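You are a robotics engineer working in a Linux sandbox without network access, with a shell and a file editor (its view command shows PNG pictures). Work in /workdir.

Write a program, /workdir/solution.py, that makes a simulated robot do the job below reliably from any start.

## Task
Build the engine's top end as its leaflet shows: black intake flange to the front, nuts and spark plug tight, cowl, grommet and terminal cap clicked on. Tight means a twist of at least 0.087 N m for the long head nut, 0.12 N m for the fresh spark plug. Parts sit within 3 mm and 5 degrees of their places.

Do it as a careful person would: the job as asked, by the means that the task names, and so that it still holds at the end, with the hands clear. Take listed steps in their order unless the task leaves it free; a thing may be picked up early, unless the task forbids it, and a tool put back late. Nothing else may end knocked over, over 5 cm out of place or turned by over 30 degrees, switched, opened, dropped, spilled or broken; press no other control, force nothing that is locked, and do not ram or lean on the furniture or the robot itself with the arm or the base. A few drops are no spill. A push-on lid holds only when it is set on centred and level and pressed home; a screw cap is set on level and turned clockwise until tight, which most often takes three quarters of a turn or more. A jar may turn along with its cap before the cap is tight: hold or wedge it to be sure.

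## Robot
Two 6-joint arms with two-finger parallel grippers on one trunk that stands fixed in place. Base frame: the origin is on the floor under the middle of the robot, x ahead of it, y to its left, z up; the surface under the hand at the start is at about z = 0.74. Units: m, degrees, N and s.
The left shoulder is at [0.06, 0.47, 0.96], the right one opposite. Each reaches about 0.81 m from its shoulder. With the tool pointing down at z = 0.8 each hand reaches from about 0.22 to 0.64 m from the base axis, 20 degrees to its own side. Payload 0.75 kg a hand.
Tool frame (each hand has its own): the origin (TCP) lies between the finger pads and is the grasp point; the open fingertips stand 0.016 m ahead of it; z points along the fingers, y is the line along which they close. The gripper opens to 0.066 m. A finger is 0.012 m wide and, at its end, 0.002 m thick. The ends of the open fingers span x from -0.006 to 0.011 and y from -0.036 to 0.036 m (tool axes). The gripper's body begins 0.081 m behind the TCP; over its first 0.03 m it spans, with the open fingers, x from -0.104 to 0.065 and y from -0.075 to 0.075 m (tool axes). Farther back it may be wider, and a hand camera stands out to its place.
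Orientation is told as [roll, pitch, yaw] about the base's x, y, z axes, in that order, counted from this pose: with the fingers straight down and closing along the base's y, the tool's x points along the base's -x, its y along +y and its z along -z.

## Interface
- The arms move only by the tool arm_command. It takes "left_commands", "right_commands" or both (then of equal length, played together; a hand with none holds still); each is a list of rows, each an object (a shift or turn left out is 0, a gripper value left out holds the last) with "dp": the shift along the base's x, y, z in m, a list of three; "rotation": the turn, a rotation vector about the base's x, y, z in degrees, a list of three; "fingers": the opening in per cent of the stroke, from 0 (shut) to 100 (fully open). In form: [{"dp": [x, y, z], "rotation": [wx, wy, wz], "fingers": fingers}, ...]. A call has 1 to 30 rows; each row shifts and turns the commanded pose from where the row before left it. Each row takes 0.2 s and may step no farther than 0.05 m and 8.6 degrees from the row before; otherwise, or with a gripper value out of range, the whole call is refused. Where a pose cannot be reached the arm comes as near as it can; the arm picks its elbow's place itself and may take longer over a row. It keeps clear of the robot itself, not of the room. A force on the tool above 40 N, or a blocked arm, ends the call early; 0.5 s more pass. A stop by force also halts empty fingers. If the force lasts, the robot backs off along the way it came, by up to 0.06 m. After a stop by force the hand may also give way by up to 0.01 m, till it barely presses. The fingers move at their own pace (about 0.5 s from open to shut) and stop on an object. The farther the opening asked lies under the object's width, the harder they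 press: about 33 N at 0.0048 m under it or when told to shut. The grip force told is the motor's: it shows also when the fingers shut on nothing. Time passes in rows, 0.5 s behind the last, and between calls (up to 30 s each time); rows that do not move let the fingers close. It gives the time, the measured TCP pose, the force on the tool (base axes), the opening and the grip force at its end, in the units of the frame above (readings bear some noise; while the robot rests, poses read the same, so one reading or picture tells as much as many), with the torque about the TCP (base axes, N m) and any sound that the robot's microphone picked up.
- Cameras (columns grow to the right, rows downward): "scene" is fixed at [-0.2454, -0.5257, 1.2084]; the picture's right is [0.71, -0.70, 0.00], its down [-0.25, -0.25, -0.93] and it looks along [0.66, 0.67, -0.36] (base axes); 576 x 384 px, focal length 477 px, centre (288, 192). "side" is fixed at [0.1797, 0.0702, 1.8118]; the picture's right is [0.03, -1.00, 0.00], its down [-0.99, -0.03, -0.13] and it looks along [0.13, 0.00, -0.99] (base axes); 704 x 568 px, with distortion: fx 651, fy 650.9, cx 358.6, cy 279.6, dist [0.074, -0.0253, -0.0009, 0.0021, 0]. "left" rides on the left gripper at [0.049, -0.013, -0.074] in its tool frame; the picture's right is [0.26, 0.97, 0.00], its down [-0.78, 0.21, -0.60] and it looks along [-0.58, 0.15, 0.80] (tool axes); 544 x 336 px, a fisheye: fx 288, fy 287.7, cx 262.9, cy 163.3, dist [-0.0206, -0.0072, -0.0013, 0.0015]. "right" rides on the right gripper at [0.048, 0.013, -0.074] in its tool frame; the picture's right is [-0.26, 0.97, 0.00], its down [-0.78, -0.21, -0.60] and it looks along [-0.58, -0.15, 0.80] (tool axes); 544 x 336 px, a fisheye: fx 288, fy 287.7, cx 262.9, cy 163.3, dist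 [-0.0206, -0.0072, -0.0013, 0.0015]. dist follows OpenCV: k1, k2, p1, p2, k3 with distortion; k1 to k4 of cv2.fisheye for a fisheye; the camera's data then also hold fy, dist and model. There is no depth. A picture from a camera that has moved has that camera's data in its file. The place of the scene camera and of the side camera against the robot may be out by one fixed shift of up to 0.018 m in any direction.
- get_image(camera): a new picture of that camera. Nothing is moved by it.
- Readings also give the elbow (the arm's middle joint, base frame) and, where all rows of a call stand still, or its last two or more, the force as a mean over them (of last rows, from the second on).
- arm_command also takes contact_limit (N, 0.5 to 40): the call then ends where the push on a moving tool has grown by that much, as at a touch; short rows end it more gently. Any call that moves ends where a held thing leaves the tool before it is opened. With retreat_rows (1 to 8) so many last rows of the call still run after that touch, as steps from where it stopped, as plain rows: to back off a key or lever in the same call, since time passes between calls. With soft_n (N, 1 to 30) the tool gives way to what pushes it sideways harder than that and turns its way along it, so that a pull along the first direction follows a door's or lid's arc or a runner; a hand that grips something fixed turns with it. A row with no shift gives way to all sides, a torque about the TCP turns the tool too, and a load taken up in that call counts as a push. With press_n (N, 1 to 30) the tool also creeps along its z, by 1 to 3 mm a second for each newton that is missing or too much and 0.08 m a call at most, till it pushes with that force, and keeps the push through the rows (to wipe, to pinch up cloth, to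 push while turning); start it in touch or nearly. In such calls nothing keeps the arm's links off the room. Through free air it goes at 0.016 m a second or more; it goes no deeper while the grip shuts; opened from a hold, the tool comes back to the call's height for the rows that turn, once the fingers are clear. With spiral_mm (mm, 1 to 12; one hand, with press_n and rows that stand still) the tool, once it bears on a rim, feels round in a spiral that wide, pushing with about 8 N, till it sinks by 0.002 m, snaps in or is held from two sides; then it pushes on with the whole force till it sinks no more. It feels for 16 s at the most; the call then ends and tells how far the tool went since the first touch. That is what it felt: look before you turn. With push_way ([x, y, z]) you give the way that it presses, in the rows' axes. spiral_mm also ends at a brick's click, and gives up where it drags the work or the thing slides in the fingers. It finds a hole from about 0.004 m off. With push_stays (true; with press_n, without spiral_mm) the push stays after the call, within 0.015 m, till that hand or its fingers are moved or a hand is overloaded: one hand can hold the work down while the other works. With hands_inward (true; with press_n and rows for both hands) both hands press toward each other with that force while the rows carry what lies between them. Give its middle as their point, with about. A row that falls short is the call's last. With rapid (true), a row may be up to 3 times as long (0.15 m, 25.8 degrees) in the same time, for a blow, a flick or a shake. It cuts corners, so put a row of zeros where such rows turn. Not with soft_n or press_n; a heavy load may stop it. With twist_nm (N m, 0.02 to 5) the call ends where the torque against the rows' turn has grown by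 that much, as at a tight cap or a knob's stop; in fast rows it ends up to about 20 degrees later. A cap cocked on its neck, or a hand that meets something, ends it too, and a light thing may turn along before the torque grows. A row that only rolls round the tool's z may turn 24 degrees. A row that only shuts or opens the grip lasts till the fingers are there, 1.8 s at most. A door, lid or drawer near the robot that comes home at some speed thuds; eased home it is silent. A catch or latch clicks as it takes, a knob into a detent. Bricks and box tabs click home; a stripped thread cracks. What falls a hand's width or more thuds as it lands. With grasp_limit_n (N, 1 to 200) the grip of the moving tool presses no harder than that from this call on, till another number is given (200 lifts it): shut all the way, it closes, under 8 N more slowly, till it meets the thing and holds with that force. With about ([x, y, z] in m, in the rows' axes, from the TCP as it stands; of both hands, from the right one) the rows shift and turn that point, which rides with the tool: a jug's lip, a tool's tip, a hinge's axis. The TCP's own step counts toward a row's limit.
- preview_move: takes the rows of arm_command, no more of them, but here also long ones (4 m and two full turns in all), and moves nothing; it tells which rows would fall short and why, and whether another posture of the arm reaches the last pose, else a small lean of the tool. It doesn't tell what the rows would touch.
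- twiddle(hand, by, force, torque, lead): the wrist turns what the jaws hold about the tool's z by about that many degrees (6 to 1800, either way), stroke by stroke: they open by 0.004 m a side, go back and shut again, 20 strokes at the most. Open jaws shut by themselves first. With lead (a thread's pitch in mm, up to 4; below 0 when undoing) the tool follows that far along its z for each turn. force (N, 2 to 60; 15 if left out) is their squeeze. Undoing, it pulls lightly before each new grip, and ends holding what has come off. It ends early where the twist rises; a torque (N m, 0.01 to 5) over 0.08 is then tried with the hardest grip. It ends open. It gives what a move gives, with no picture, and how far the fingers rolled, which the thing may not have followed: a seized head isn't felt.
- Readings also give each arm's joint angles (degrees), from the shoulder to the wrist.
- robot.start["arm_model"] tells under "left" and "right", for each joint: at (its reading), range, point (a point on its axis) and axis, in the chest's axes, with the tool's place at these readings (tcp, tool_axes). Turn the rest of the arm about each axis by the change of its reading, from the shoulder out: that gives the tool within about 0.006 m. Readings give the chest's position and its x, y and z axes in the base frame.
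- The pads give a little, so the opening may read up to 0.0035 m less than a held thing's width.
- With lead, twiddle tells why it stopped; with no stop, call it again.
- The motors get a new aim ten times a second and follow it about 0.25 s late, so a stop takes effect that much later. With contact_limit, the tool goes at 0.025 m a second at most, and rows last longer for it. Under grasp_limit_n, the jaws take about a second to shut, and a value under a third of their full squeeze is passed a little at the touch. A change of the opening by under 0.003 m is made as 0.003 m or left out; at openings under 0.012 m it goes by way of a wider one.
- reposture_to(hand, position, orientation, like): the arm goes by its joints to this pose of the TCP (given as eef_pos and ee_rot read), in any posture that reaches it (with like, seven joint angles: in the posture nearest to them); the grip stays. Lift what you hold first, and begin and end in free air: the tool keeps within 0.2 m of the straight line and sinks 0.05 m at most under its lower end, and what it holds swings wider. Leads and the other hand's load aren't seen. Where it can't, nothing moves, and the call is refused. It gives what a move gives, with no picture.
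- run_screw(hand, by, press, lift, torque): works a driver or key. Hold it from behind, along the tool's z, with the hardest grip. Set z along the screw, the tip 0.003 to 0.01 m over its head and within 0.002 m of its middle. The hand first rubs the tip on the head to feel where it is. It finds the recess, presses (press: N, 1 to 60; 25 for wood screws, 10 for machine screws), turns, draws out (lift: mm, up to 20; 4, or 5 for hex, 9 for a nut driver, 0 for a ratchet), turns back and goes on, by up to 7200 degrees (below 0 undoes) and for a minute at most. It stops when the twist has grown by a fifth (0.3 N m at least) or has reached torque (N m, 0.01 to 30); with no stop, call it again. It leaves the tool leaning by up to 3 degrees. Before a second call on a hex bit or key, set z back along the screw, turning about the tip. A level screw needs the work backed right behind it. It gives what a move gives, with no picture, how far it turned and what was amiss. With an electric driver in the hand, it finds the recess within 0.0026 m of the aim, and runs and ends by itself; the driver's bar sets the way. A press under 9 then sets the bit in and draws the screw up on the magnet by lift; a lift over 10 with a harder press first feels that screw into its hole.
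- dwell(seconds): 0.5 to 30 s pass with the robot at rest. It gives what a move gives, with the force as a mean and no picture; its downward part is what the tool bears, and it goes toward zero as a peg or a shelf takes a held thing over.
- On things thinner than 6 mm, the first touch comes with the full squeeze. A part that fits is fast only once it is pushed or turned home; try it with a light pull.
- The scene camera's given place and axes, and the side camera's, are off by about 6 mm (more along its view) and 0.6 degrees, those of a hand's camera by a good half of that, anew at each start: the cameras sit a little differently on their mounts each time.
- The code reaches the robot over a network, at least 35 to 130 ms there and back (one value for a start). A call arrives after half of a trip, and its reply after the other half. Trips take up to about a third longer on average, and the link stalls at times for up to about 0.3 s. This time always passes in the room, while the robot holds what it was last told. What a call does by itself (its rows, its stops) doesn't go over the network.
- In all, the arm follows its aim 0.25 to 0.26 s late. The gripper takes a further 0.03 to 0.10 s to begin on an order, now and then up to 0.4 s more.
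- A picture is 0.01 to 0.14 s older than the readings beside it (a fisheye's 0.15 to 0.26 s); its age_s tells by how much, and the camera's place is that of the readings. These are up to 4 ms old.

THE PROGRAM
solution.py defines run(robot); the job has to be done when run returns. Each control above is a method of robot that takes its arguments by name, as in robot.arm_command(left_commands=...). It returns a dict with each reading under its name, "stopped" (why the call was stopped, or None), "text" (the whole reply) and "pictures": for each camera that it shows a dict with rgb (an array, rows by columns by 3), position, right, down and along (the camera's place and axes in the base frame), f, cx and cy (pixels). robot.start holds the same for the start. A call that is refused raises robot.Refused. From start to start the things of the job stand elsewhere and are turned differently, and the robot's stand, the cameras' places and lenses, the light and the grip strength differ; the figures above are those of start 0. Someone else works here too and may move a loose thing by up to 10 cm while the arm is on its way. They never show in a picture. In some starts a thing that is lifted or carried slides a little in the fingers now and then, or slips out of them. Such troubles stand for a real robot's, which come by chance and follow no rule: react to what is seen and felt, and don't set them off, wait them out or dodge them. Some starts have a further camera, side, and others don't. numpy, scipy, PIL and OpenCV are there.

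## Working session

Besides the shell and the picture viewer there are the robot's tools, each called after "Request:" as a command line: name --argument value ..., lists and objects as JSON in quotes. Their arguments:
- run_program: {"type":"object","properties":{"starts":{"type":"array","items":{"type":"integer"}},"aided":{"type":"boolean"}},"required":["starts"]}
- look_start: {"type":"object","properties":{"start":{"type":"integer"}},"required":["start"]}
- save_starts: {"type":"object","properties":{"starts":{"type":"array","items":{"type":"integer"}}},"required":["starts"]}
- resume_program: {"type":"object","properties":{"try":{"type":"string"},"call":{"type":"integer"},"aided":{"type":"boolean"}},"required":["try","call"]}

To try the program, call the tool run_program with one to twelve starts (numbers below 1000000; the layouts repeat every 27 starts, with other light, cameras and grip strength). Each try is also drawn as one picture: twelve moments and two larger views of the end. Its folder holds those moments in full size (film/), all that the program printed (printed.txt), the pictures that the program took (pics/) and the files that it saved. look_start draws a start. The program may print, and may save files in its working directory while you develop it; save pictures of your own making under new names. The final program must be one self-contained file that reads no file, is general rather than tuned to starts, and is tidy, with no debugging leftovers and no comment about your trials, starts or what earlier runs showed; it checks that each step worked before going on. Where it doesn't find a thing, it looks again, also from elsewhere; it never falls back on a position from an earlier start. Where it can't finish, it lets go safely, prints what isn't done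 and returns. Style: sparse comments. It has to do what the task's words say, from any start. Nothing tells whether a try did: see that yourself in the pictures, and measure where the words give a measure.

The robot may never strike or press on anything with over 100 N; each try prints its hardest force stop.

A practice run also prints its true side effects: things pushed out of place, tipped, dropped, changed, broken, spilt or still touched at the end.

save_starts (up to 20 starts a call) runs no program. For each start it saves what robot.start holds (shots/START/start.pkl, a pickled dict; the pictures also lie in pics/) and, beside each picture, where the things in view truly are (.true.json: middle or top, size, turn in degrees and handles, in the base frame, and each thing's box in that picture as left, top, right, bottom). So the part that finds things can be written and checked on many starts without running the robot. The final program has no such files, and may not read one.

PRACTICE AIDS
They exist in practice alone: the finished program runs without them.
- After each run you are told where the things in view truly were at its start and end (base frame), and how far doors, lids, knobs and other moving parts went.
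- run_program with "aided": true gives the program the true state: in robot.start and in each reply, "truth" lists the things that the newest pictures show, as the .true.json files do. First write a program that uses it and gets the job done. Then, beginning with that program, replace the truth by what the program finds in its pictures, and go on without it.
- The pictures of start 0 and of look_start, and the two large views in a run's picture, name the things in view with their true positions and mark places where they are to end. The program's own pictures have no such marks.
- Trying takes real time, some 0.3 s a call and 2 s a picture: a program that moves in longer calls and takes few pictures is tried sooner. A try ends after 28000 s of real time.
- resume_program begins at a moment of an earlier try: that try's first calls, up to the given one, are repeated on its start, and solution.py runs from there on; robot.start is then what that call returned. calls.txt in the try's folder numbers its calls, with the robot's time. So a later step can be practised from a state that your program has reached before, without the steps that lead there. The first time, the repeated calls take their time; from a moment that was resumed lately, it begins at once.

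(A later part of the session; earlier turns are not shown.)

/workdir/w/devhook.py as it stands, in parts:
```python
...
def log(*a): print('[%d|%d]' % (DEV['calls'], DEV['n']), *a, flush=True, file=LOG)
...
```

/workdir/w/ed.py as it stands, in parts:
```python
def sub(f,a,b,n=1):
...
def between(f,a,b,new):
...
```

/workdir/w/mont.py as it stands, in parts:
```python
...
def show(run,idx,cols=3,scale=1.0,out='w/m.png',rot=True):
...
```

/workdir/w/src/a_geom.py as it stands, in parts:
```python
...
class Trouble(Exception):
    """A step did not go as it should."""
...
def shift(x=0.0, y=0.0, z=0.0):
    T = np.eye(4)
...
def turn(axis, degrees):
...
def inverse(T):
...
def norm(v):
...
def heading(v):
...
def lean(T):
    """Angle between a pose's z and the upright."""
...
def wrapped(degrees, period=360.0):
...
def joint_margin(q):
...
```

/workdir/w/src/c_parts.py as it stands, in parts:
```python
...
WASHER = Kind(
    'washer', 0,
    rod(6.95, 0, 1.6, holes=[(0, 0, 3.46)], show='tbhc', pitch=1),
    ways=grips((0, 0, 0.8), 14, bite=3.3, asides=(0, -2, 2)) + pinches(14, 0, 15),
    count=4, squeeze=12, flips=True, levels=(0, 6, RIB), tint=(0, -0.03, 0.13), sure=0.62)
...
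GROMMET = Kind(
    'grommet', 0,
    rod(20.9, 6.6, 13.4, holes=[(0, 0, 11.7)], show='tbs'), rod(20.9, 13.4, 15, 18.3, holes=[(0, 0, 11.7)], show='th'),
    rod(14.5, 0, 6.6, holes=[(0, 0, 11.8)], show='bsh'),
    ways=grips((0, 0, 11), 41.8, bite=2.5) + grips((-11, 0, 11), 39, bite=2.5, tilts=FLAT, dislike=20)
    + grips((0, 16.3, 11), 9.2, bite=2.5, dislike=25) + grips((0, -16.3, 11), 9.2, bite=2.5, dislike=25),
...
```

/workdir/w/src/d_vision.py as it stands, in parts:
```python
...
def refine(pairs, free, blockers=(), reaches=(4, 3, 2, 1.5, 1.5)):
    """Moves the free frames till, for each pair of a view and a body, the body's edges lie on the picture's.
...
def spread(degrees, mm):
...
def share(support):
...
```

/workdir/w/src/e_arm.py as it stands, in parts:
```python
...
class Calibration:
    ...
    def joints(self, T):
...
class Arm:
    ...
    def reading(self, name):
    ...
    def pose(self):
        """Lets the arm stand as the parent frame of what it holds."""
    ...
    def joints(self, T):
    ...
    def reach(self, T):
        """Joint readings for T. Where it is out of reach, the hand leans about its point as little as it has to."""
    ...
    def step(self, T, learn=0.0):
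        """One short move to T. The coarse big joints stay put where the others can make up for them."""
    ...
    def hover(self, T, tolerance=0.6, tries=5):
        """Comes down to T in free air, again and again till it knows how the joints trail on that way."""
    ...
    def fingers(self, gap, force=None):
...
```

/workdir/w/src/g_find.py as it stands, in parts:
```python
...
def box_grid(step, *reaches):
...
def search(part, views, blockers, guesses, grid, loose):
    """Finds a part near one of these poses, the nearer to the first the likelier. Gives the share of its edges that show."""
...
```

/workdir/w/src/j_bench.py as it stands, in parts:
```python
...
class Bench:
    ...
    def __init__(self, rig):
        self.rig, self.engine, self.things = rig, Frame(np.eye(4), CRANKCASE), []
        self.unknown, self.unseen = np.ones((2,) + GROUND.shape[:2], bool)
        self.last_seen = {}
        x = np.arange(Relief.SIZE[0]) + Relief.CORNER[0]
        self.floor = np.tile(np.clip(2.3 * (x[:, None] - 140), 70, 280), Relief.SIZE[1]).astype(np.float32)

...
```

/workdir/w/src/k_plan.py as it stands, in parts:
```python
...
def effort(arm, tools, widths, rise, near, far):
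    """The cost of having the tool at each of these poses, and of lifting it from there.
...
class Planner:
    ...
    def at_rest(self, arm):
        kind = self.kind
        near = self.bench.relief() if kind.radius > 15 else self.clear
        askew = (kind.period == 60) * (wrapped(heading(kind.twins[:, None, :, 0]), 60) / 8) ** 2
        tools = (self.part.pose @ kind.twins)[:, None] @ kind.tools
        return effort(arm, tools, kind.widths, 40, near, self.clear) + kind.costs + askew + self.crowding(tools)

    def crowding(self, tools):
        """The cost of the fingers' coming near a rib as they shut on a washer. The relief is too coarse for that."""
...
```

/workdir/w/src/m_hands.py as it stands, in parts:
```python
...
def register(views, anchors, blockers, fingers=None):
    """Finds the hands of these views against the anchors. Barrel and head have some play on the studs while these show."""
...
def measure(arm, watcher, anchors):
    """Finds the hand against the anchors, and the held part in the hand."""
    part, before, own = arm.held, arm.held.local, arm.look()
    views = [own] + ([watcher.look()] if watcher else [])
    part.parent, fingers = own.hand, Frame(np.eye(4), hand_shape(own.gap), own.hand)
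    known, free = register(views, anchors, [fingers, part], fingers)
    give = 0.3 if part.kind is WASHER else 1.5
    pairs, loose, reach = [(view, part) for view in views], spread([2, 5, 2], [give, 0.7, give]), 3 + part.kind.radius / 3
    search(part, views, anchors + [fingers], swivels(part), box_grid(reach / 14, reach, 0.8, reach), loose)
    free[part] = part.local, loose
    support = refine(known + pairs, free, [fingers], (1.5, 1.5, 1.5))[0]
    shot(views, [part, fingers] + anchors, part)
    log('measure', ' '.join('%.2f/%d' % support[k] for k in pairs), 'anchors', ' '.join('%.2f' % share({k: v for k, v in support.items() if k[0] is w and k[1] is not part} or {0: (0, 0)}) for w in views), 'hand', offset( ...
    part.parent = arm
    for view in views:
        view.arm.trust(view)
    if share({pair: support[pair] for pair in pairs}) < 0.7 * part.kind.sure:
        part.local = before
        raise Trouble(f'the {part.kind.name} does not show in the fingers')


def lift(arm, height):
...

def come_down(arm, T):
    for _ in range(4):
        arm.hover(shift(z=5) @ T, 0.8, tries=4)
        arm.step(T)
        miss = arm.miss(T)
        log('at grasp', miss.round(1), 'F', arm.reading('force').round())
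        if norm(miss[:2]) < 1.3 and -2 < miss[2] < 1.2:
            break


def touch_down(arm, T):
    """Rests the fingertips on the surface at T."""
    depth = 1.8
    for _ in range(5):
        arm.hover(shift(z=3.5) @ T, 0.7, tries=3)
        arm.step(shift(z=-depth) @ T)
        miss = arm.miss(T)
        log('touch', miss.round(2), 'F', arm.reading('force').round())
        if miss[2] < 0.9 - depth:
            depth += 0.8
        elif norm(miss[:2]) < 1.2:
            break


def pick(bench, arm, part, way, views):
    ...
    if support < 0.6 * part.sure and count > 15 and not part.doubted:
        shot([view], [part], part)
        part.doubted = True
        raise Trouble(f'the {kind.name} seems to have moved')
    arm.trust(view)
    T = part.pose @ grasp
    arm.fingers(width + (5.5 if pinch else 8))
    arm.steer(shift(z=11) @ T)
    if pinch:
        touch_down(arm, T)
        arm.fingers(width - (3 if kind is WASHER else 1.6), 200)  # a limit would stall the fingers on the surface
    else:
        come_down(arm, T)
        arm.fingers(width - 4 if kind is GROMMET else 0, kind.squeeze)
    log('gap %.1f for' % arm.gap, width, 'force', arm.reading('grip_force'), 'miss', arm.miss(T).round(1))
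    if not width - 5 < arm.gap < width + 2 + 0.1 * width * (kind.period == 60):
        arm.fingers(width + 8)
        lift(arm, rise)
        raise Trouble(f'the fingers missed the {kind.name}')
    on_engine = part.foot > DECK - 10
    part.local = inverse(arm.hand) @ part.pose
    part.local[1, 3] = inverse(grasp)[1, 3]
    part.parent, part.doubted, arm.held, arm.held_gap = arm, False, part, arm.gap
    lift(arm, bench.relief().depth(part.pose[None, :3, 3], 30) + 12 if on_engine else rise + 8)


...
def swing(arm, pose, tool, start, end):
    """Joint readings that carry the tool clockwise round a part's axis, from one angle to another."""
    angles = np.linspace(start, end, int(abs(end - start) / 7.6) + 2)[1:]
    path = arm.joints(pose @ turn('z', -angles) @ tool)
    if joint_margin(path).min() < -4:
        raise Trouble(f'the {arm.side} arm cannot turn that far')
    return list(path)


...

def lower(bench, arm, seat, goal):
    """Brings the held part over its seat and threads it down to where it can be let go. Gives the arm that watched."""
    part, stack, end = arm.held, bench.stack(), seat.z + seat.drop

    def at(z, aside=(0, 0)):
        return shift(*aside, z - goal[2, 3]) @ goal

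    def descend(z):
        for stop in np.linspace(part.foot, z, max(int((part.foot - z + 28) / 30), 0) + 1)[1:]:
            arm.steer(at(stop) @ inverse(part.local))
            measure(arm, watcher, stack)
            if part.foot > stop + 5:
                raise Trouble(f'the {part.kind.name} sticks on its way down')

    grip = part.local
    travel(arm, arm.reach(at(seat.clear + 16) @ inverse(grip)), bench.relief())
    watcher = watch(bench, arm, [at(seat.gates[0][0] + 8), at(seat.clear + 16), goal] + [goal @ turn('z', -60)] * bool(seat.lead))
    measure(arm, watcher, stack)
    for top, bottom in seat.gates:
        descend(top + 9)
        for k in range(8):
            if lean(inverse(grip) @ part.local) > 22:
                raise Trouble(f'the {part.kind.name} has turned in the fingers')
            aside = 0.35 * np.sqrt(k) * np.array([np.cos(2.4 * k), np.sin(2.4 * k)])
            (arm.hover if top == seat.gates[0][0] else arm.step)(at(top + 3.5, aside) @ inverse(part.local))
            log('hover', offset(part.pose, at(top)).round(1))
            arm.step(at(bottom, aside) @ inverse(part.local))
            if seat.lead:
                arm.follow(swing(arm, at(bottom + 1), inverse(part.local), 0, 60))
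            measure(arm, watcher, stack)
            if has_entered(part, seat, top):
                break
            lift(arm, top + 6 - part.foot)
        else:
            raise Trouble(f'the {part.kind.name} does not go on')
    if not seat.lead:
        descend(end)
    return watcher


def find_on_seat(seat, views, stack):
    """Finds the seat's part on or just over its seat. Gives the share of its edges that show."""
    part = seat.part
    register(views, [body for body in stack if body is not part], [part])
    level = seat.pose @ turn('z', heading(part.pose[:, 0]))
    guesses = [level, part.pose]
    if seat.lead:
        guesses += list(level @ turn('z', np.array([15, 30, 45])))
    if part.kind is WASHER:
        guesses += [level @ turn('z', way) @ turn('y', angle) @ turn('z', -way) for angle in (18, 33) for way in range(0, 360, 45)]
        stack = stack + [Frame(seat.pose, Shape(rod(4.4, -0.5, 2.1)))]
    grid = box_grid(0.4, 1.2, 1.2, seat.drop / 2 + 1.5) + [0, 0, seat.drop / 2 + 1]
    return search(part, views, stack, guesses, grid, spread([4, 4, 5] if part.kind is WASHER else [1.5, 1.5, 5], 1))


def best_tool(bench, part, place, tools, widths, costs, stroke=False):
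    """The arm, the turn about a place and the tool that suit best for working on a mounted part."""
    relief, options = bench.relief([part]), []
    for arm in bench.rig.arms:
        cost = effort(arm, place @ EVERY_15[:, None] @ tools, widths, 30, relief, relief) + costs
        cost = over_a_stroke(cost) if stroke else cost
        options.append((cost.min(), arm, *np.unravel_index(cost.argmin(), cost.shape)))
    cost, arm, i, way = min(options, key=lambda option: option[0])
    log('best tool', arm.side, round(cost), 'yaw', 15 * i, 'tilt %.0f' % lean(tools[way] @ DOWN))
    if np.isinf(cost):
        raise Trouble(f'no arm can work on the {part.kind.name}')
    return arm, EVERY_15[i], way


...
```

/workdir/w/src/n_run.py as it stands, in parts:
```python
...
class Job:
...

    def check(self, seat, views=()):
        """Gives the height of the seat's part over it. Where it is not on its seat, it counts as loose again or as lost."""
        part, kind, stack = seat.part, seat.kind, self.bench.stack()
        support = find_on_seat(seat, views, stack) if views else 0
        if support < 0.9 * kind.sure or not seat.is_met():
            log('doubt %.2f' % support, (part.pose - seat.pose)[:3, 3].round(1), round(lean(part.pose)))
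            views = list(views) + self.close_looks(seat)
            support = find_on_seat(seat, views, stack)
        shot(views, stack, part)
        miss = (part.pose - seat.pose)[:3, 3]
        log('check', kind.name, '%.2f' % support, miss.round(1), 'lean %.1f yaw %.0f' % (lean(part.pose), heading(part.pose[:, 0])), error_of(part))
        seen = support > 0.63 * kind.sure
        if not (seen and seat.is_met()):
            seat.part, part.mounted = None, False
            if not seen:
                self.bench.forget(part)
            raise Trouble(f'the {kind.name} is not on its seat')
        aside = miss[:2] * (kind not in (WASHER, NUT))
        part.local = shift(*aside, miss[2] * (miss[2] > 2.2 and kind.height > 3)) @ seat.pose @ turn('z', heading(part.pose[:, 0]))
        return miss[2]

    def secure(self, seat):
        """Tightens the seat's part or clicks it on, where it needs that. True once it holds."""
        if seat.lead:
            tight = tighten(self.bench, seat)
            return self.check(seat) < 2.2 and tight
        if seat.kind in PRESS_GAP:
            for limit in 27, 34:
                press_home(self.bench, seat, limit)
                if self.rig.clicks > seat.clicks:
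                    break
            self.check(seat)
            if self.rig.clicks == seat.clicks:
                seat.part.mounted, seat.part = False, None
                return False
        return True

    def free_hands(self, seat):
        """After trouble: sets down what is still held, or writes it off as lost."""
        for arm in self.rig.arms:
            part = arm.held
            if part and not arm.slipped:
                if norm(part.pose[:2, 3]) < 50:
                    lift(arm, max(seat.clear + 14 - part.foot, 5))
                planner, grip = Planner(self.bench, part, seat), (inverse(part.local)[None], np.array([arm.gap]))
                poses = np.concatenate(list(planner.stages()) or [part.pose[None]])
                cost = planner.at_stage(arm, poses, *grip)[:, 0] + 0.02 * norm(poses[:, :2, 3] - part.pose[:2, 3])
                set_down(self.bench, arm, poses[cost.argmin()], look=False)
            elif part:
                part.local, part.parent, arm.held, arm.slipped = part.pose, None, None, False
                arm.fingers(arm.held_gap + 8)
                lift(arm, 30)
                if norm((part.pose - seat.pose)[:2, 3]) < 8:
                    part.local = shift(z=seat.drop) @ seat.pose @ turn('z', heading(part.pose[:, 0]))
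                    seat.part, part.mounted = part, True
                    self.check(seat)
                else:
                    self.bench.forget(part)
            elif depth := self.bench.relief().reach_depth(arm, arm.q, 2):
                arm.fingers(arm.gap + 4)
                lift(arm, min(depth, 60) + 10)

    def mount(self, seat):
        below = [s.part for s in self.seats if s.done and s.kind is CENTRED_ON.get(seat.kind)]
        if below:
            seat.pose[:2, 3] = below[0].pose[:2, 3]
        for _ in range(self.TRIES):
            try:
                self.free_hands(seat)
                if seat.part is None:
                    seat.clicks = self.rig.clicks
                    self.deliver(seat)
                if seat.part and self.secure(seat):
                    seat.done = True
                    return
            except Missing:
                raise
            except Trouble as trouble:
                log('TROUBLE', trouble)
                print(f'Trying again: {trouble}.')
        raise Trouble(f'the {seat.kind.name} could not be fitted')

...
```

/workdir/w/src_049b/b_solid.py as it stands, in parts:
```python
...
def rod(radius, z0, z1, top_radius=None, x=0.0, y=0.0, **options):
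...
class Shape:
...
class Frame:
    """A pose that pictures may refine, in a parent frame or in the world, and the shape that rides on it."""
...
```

View /workdir/w/m.png

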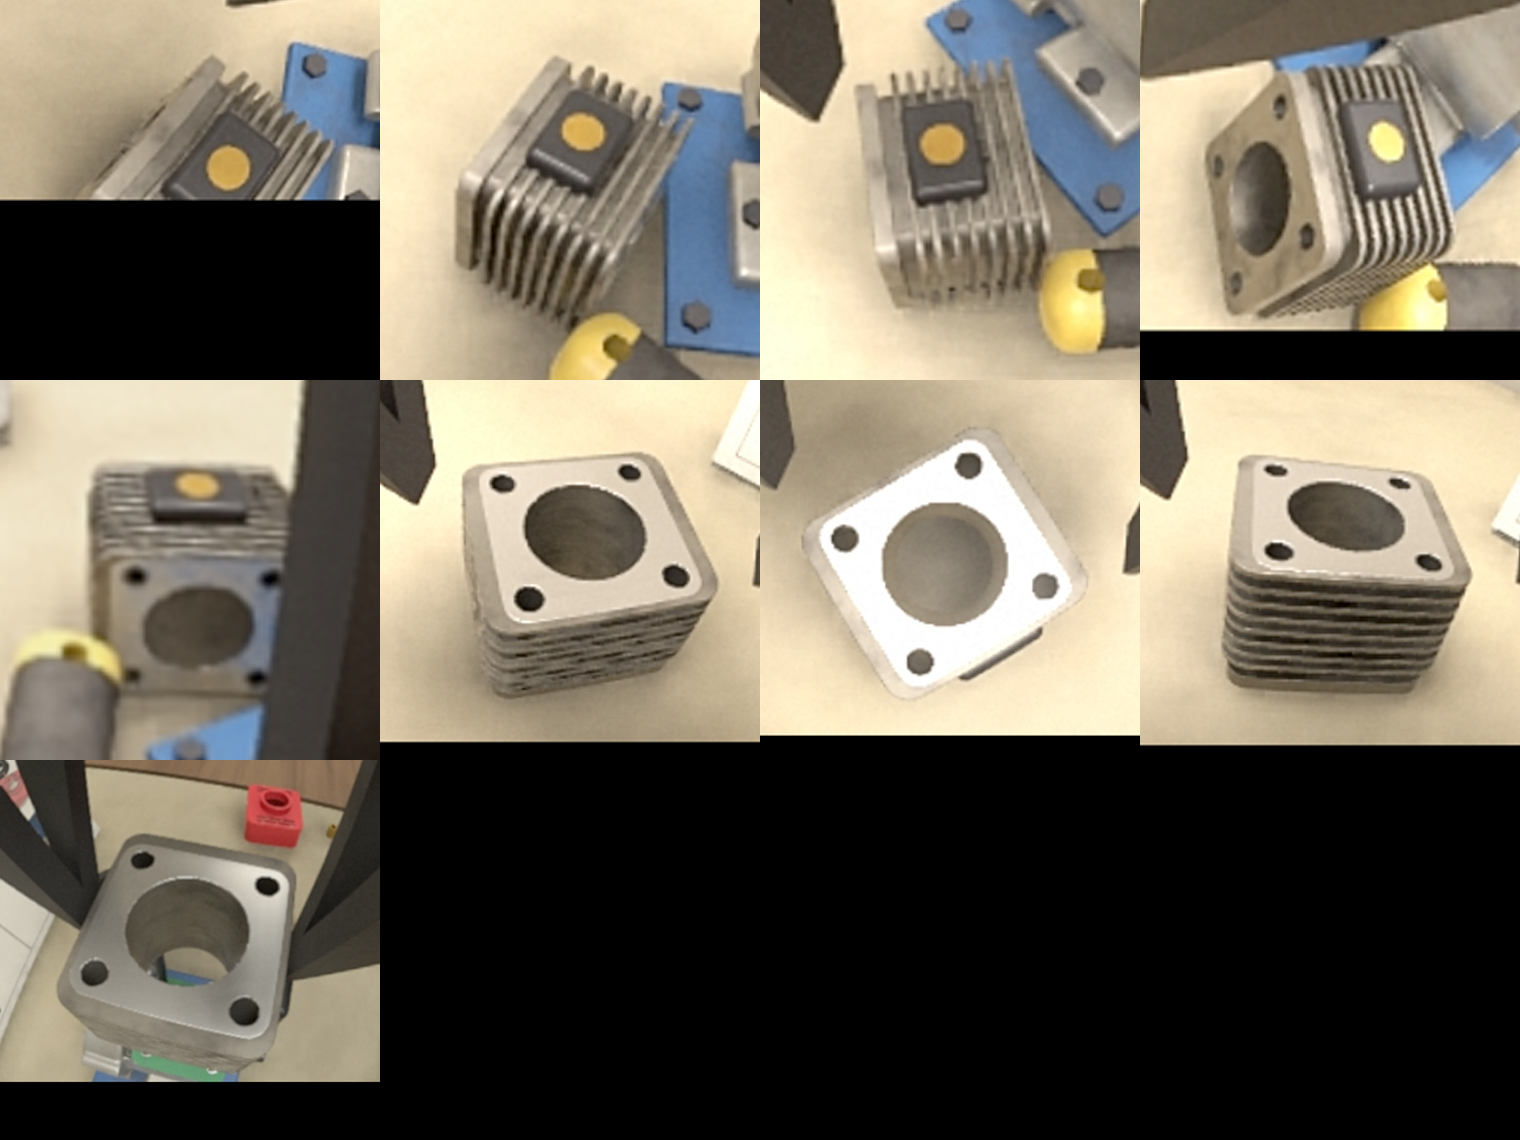

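```bash
cd /workdir; cat > w/e2.py <<'EOF'
import sys; sys.path.insert(0,'w')
from ed import *
# measure threshold
sub('m',"for pair in pairs}) < 0.7 * part.kind.sure:","for pair in pairs}) < 0.3:")
# come down
between('m','def come_down(','def touch_down(','''def come_down(arm, T, away):
    """Lowers the open fingers to T. Where they land on something, they try again a step further away."""
    for k in range(4):
        arm.hover(shift(z=5 + 3 * norm(away)) @ T, 0.8, tries=4)
        arm.step(T)
        miss = arm.miss(T)
        log('at grasp', miss.round(1), 'F', arm.reading('force').round())
        if miss[2] > 3.6:
            T = shift(*away) @ T
        if norm(miss[:2]) < 1.3 and -2 < miss[2] < 1.2 + 1.2 * min(k, 2) or miss[2] > 10:
            break
    return miss[2] < 3.6


''')
between('m',"    if pinch:\n        touch_down","    on_engine = ",'''    bench.tried.append(T)
    if pinch:
        touch_down(arm, T)
        arm.fingers(width - (3 if kind is WASHER else 1.6), 200)  # a limit would stall the fingers on the surface
    elif come_down(arm, T, 1.7 * part.pose[:2, 2] * np.sign(part.pose[2, 2]) * (kind is WASHER)):
        arm.fingers(width - 4 if kind is GROMMET else 0, kind.squeeze)
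    log('gap %.1f for' % arm.gap, width, 'force', arm.reading('grip_force'), 'miss', arm.miss(T).round(1))
    if not width - 5 < arm.gap < width + 2 + 0.1 * width * (kind.period == 60) or arm.reading('grip_force') < 1.5:
        arm.fingers(width + 8)
        lift(arm, rise)
        raise Trouble(f'the fingers missed the {kind.name}')
''')
between('m',"    path = arm.joints(pose @ turn('z', -angles)","def lower(",'''    return [q for q in arm.joints(pose @ turn('z', -angles) @ tool) if joint_margin(q) > -4]


def has_entered(part, seat, top):
    depth, aside, slant = top - part.foot, norm((part.pose - seat.pose)[:2, 3]), lean(part.pose)
    if part.kind is WASHER:
        return depth > 0.6 + 0.5 * aside + 0.06 * slant and aside < 2 and slant < 20
    spare = depth - min(top - seat.z - seat.drop - 2.3, 2)
    return spare > 0 and aside < min(1.8 + 0.4 * spare, 2.8) and slant < 7


''')
sub('m','''        return shift(*aside, z - goal[2, 3]) @ goal
''','''        yaw = heading((part.pose if part.kind.period in (0, 60) else goal)[:, 0])
        return shift(*goal[:2, 3] + aside, z) @ turn('z', yaw)
''')
sub('m',"arm.reach(at(seat.clear + 16) @ inverse(grip))","arm.reach(shift(z=seat.clear + 16 - goal[2, 3]) @ goal @ inverse(grip))")
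sub('m','''            lift(arm, top + 6 - part.foot)
''','''            lift(arm, top + 6 - part.foot)
            if seat.lead and part.foot < top:  # the thread holds it
                break
''')
between('m','def find_on_seat(','def best_tool(','''def find_on_seat(seat, views, stack):
    """Finds the seat's part on or just over its seat. Gives the share of its edges that the best two views show."""
    part, loose = seat.part, spread([1.5, 1.5, 5], 1)
    register(views, [body for body in stack if body is not part], [part])
    level = seat.pose @ turn('z', heading(part.pose[:, 0]))
    guesses = [level, part.pose]
    if seat.lead:
        guesses += list(level @ turn('z', np.array([15, 30, 45])))
    if part.kind is WASHER:
        guesses += [level @ turn('z', way) @ turn('y', angle) @ turn('z', -way) for angle in (18, 33) for way in range(0, 360, 45)]
        stack, loose = stack + [Frame(seat.pose, Shape(rod(4.4, -0.5, 12)))], spread([2, 2, 5], 0.4)  # its hole tells nothing
    search(part, views, stack, guesses, box_grid(0.4, 1.2, 1.2, seat.drop / 2 + 1.5) + [0, 0, seat.drop / 2 + 1], loose)
    support = refine([(view, part) for view in views], {}, stack, (1.5,))[0]
    return share(dict(sorted(support.items(), key=lambda item: share(dict([item])))[-2:]))


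''')
sub('n','''    def check(self, seat, views=()):''','''    def check(self, seat, views=(), enough=0.36):''')
sub('n',"if support < 0.9 * kind.sure or","if support < 0.5 or")
sub('n',"seen = support > 0.63 * kind.sure","seen = support > enough")
sub('n',"if norm((part.pose - seat.pose)[:2, 3]) < 8:","if norm(part.pose[:2, 3]) < 60:")
sub('n',"                    self.check(seat)\n                else:","                    self.check(seat, enough=0.47)\n                else:")
sub('k',"(wrapped(heading(kind.twins[:, None, :, 0]), 60) / 8) ** 2","(wrapped(heading(kind.twins[:, None, :, 0]), 60) * kind.radius / 42) ** 2")
sub('k','''        return effort(arm, tools, kind.widths, 40, near, self.clear) + kind.costs + askew + self.crowding(tools)
''','''        stale = sum(25 * (norm(tools[..., :3, 3] - T[:3, 3]) < 5) * ((tools[..., :3, :3] * T[:3, :3]).sum((-1, -2)) > 2.96) for T in self.bench.tried)
        return effort(arm, tools, kind.widths, 40, near, self.clear) + kind.costs + askew + stale + self.crowding(tools)
''')
sub('j',"        self.last_seen = {}\n","        self.last_seen, self.mirages, self.tried = {}, [], []\n")
sub('n',"                    seat.done = True\n","                    seat.done, self.bench.tried = True, []\n")
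EOF
python w/e2.py; cat w/ed.py; grep -n "gap .* force" runs/05[012]*/log.txt runs/049*/log.txt | awk '{if ($7<5 && $3>$5-5 && $3<$5+2) print $3,$5,$7}' | sort -k2,2n -k3,3n | tr '\n' ';' | cut -c1-1200
```

```text
def sub(f,a,b,n=1):
    f=f if '/' in f or f.endswith('.py') else __import__('glob').glob('/workdir/w/src/%s_*.py'%f)[0]
    s=open(f).read(); assert s.count(a)>=1,(f,a); assert n!=1 or s.count(a)==1,(f,a,s.count(a)); open(f,'w').write(s.replace(a,b))
def between(f,a,b,new):
    f=f if '/' in f or f.endswith('.py') else __import__('glob').glob('/workdir/w/src/%s_*.py'%f)[0]
    s=open(f).read(); assert s.count(a)==1,(f,a,s.count(a)); i=s.index(a); j=s.index(b,i+1) if b else len(s); open(f,'w').write(s[:i]+new+s[j:])
11.2 14 0.3;12.7 14 2.4;14.0 14 2.8;12.7 14 3.6;14.3 14 3.6;15.2 14 3.6;15.7 14 3.6;12.7 14 3.7;12.7 14 4.0;12.7 14 4.0;12.7 14 4.1;15.7 14 4.9;36.3 39.0 2.5;35.9 39.0 3.4;37.1 41.8 3.1;53.6 54 4.0;53.7 54 4.0;53.7 54 4.0;53.7 54 4.3;53.7 54 4.6;53.6 54 4.7;53.6 54 4.7;53.7 54 4.9;55.6 56 3.8;55.7 56 3.9;55.7 56 4.1;55.6 56 4.5;55.7 56 4.5;55.7 56 4.9;59.7 60 3.4;
```

```bash
cd /workdir; ls; ls w | tr '\n' ' '; wc -l w/src/*.py; cat w/build.sh; cat w/full.py; cat w/b52.py; cat w/devhook.py
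```

```text
pics
runs
shots
solution.py
start0
w
__pycache__ a.png b.png b50.py b51.py b52.py base0.py base1.py base2.py build.sh cal.pkl cal2.pkl cal3.pkl dev.py devhook.py e1.py e2.py ed.py eng.pkl f1.py f2.py fit0.py full.py g1.py g2.py g3.py g4.py g5.py g6.py h1.py h2.py h3.py h4.py h5.py h6.py h7.py h8.py i1.py i2.py i3.py i4.py i5.py i6.py i7.py k1.py k2.py kin.py l2.py l3.py lg.sh lint.py lr.sh lw.py m.png m1.png m2.png mask.pkl mont.py p1.py p2.py p3.py pl.py pz.py q1.py q2.py q3.py q4.py q5.py q6.py q7.py q8.py q9.py r1.py r10.py r2.py r3.py r4.py r5.py r6.py r7.py r8.py r9.py sets.pkl sh.py slips.py sm.py src src_049b src_old1 t1.py t2.py t3.py t4.py t5.py t6.py t7.py t8.py t9.py tc.py tr.py trace.py u1.py u2.py u3.py u4.py u5.py u6.py u7.py w1.py w2.py w3.py w4.py w5.py w6.py w7.py w8.py wa.sh wc.py wm.py wm0.pkl wm1.pkl wm2.py wm3.py x1.py x10.py x11.py x12.py x2.py x3.py x4.py x5.py x6.py x7.py x8.py x9.py xm.py y1.py y2.py y3.py y4.py y5.py y6.py y7.py y8.py y9.py z1.py    136 w/src/a_geom.py
   134 w/src/b_solid.py
   239 w/src/c_parts.py
   200 w/src/d_vision.py
   237 w/src/e_arm.py
   150 w/src/f_room.py
   204 w/src/g_find.py
   123 w/src/h_start.py
   161 w/src/j_bench.py
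   106 w/src/k_plan.py
   331 w/src/m_hands.py
   163 w/src/n_run.py
  2184 total
#!/bin/bash
# build.sh [exp file]: dev build; without an argument the final program
cd /workdir; cat w/src/[a-y]_*.py > solution.py
if [ -n "$1" ]; then cat w/devhook.py "$@" >> solution.py; fi
python -c "import ast;ast.parse(open('solution.py').read())"


RESUME = os.path.exists('/workdir/w/resume.txt') and open('/workdir/w/resume.txt').read().split()
_print = print
def print(*a, **k):
    if not str(a[0]).startswith("Trying"): _print(*a, **k)
class Late(BaseException): pass
_deliver, _secure = Job.deliver, Job.secure
def deliver(self, seat):
    if time.time() - DEV['t0'] > LIMIT: raise Late()
    log('=== deliver', self.seats.index(seat), seat.kind.name, 't=%.0f' % self.rig.reply['time_s'], 'real %.0f' % (time.time() - DEV['t0']))
    save(self.bench, 'c%d' % DEV['calls'], self.seats); return _deliver(self, seat)
def secure(self, seat):
    if seat.lead or seat.kind in PRESS_GAP: save(self.bench, 'c%d' % DEV['calls'], self.seats)
    return _secure(self, seat)
Job.deliver, Job.secure = deliver, secure
SKIP, SPECIAL, LIMIT, TRIES = (), None, 9000, 6
def run(robot):
    try:
        if RESUME and robot.start['time_s'] > 1:
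            job = Job.__new__(Job); job.bench = load(robot, int(RESUME[0]), RESUME[1]); job.rig, job.seats = job.bench.rig, job.bench.seats
        else:
            job = Job(robot); job.get_ready()
        Job.TRIES = TRIES
        try:
            if SPECIAL: SPECIAL(job)
            for i, seat in enumerate(job.seats if not SPECIAL else ()):
                try:
                    if not seat.done and i not in SKIP: job.mount(seat)
                except Trouble as trouble:
                    log('STOPPED', trouble)
                    if seat.kind not in (WASHER, NUT, GROMMET, BASE_GASKET, COPPER_GASKET, COWL): break
        except Late: log('LATE')
        job.stand_clear()
        print('done', sum(s.done for s in job.seats), 't=%.0f' % job.rig.reply['time_s'], 'real %.0f' % (time.time() - DEV['t0']), 'cpu %.0f' % time.process_time())
    except Exception:
        log(traceback.format_exc()); print(traceback.format_exc()[-700:])

LIMIT = 2300
SKIP = range(13, 16)
def secure(self, seat): return True
Job.secure = secure


# ================================================================ DEV
import pickle, time, sys, os, traceback
np.set_printoptions(precision=2, suppress=True, linewidth=200)
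DEV = dict(calls=0, n=0, views=[], t0=time.time())
_call, _look = Rig.call, Arm.look
LOG = open('log.txt', 'w')
def log(*a): print('[%d|%d]' % (DEV['calls'], DEV['n']), *a, flush=True, file=LOG)
def call(self, name, **k):
    r = _call(self, name, **k); DEV['calls'] += 1
    if name != 'get_image' and (r.get('stopped') or 'short' in r.get('text', '')):
        log('STOP', name, r.get('stopped'), [l[:300] for l in r['text'].split('\n') if 'short' in l or 'note' in l.lower()])
    if name == 'get_image': DEV['pic'] = list(r['pictures'].values())[0]; DEV['truth'] = r.get('truth')
    return r
def look(self):
    v = _look(self); v.n = DEV['n']
    p = {k: x for k, x in DEV['pic'].items() if k != 'rgb'}
    cv2.imwrite('v%04d.png' % v.n, v.rgb[:, :, ::-1])
    extra = DEV['snap']() if 'snap' in DEV else {}
    pickle.dump(dict(pic=p, side=self.side, q=v.q, hand=v.hand.local, mount=self.mount, gap=v.gap, truth=DEV['truth'], call=DEV['calls'],
                     other=self.rig.other(self).hand, other_gap=self.rig.other(self).gap, **extra), open('v%04d.pkl' % v.n, 'wb'))
    DEV['n'] += 1
    return v
Rig.call, Arm.look = call, look

LAY={0:(0,0),1:(0,0),3:(0,0),21:(0,0),5:(0,-50),6:(0,-50),23:(0,-50),15:(0,50),26:(0,50),11:(0,100),8:(50,0),10:(50,0),12:(50,0),13:(50,0),19:(50,0),25:(50,0),4:(50,-50),16:(50,-50),18:(50,-50),22:(50,-50),9:(50,-100),24:(50,100),20:(100,0),2:(100,-50),7:(100,-100),14:(100,50),17:(150,0)}
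START = int(os.getcwd().split('start')[-1].split('_')[0])
ORIGIN = np.array([440 + LAY[START % 27][0], 30 + LAY[START % 27][1], 740.])
def shots():
    sys.path.insert(0, '/workdir/w'); c = os.getcwd(); os.chdir('/workdir'); import tr; T = tr.truth(START % 27); os.chdir(c)
    return [(t['name'], np.array(t['centre']) * 1e3 - ORIGIN, t['yaw'], t.get('tilt', 0), np.array(t['size']) * 1e3) for t in T]

NAMED = dict(base=BASE_GASKET, barrel=BARREL, copper=COPPER_GASKET, head=HEAD, washer=WASHER, nut=NUT, plug=PLUG, cowl=COWL, grommet=GROMMET, cap=CAP)
def kind_of(n): return NAMED.get(n.split()[0] if 'gasket' in n else n.split()[-1])
def error_of(part):
    c = [(np.array(t['centre']) * 1e3 - ORIGIN, t) for t in DEV.get('truth') or [] if kind_of(t['name']) is part.kind]
    if not c: return 'unseen'
    p, t = min(c, key=lambda c: norm(c[0] - part.middle)); mid = carry(part.pose, [-3 * (part.kind is BARREL), 0, part.kind.height / 2])
    return 'TRUE%s err%s yaw %.0f tilt %s' % (p.round(), (mid - p).round(1), wrapped(heading(part.pose[:, 0]) - t['yaw'] - 90, part.kind.period or 1), t.get('tilt', 0))
def save(bench, tag, seats=()):
    S = dict(calls=DEV['calls'], n=DEV['n'], arms=[dict(shoulder=a.calibration.shoulder, values=a.calibration.values, sights=a.calibration.sights, mount=a.mount, command=a.command, bias=a.bias, drift=a.drift, held_gap=a.held_gap) for a in bench.rig.arms],
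             parts=[(p.kind.name, p.local, p.mounted, p.parent and p.parent.side) for p in bench.things], unknown=bench.unknown, seats=[(s.done, s.part and bench.things.index(s.part)) for s in seats], staged=[p.staged for p in bench.things], last_seen={k.name: v for k, v in bench.last_seen.items()})
    pickle.dump(S, open('%s.state' % tag, 'wb'))
def load(robot, run, tag):
    S = pickle.load(open('/workdir/runs/%03d_start%d/%s.state' % (run, START, tag), 'rb')); rig = Rig.__new__(Rig)
    rig.robot, rig.reply, rig.still, rig.clicks = robot, dict(robot.start), False, 0; rig.arms = []
    for side, c in zip(('left', 'right'), S['arms']):
        s = 1 if side == 'left' else -1
        a = Arm.__new__(Arm); a.rig, a.side, a.shoulder = rig, side, shift(60, s * 470, 960); a.parked = joints_for(inverse(a.shoulder) @ tool_pose((330, s * 370, 1040), -s * 20, 3))
        a.calibration = Calibration(c['shoulder']); a.calibration.values = c['values']; a.calibration.sights = c['sights']
        a.slipped = False; a.mount, a.command, a.bias, a.drift, a.held, a.held_gap = c['mount'], c['command'], np.zeros(6), c['drift'], None, c.get('held_gap', 0); rig.arms.append(a)
    rig.left, rig.right = rig.arms; DEV['calls'] = S['calls']; b = Bench(rig)
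    for n, T, m, h in S['parts']:
        p = Part([k for k in KINDS if k.name == n][0], T); p.mounted = m; b.things.append(p)
        if h: p.parent = getattr(rig, h); p.parent.held = p
    if 'unknown' in S: b.unknown = S['unknown']; b.unseen[:] = False; b.floor = clutter_heights(b.unknown, rig.left.base[0, 3] + 116); DEV['n'] = S['n']
    b.seats = seats()
    for p, f in zip(b.things, S.get('staged', ())): p.staged = f
    b.last_seen = {k: S['last_seen'][k.name] for k in KINDS if k.name in S.get('last_seen', {})}
    for s, (done, i) in zip(b.seats, S.get('seats', ())): s.done, s.part = done, None if i is None else b.things[i]
    return b
def shot(views, bodies, part, tag='o'):
    ims = []
    for v in views:
        c = v.project(part.middle); R = int((part.kind.radius * 1.25 + part.kind.height * .3 + 16) * 288 / norm(part.middle - v.eye)); s = 200 / R
        A = np.array([[-s, 0, 200 + s * c[0]], [0, -s, 200 + s * c[1]]]); a = cv2.warpAffine(np.ascontiguousarray(v.rgb[:, :, ::-1]), A, (400, 400), flags=cv2.INTER_CUBIC); a = ((a / 255.) ** .75 * 255).astype(np.uint8)
        for b in bodies:
            e = v.outline(b, bodies)
            if len(e):
                P, uv, n, _ = v.across(b.pose, e); d, t = v.find_edges(uv, n, 1.5)
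                for p, k in zip(uv, (t > .15) & (abs(d) < .8)): cv2.circle(a, tuple(int(x) for x in (A @ np.r_[p, 1]) * 16), 14, ((0, 255, 0) if b is part else (255, 200, 0)) if k else (255, 0, 255), -1, cv2.LINE_AA, 4)
        cv2.putText(a, str(v.n), (4, 16), 0, .55, (0, 255, 255), 2); cv2.imwrite('%s%04d.jpg' % (tag, v.n), a)
def true_of(name):
    return [(np.round(np.array(t['centre']) * 1e3 - ORIGIN), t['yaw'], t.get('tilt')) for t in DEV['truth'] or [] if name in t['name']]
_call2 = Rig.call
def call2(self, name, **k):
    r = _call2(self, name, **k)
    if r.get('sound') or 'sound' in r.get('text', '').lower() or 'heard' in r.get('text', '').lower(): log('SOUND', {k: v for k, v in r.items() if 'sound' in k}, [l for l in r['text'].split('\n') if 'sound' in l.lower() or 'heard' in l.lower()])
    return r
Rig.call = call2
TRACE = []
_call3 = Rig.call
def call3(self, name, **k):
    r = _call3(self, name, **k)
    if name != 'get_image' and hasattr(self, 'arms'):
        side = 'left' if 'left_commands' in k or k.get('hand') == 'left' else 'right'; a = getattr(self, side); rows = k.get(side + '_commands', [])
        e = dict(call=DEV['calls'], name=name, side=side, before=a.command.copy(), q=a.q, rows=rows, t=r['time_s'], force=a.reading('force'), torque=a.reading('torque'), gap=a.gap, stopped=r.get('stopped'), opts={x: y for x, y in k.items() if 'commands' not in x}, hand=a.hand, joints=r[side + '_joint angles'])
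        with open('trace.pkl', 'ab') as f: pickle.dump(e, f)
    return r
Rig.call = call3
```

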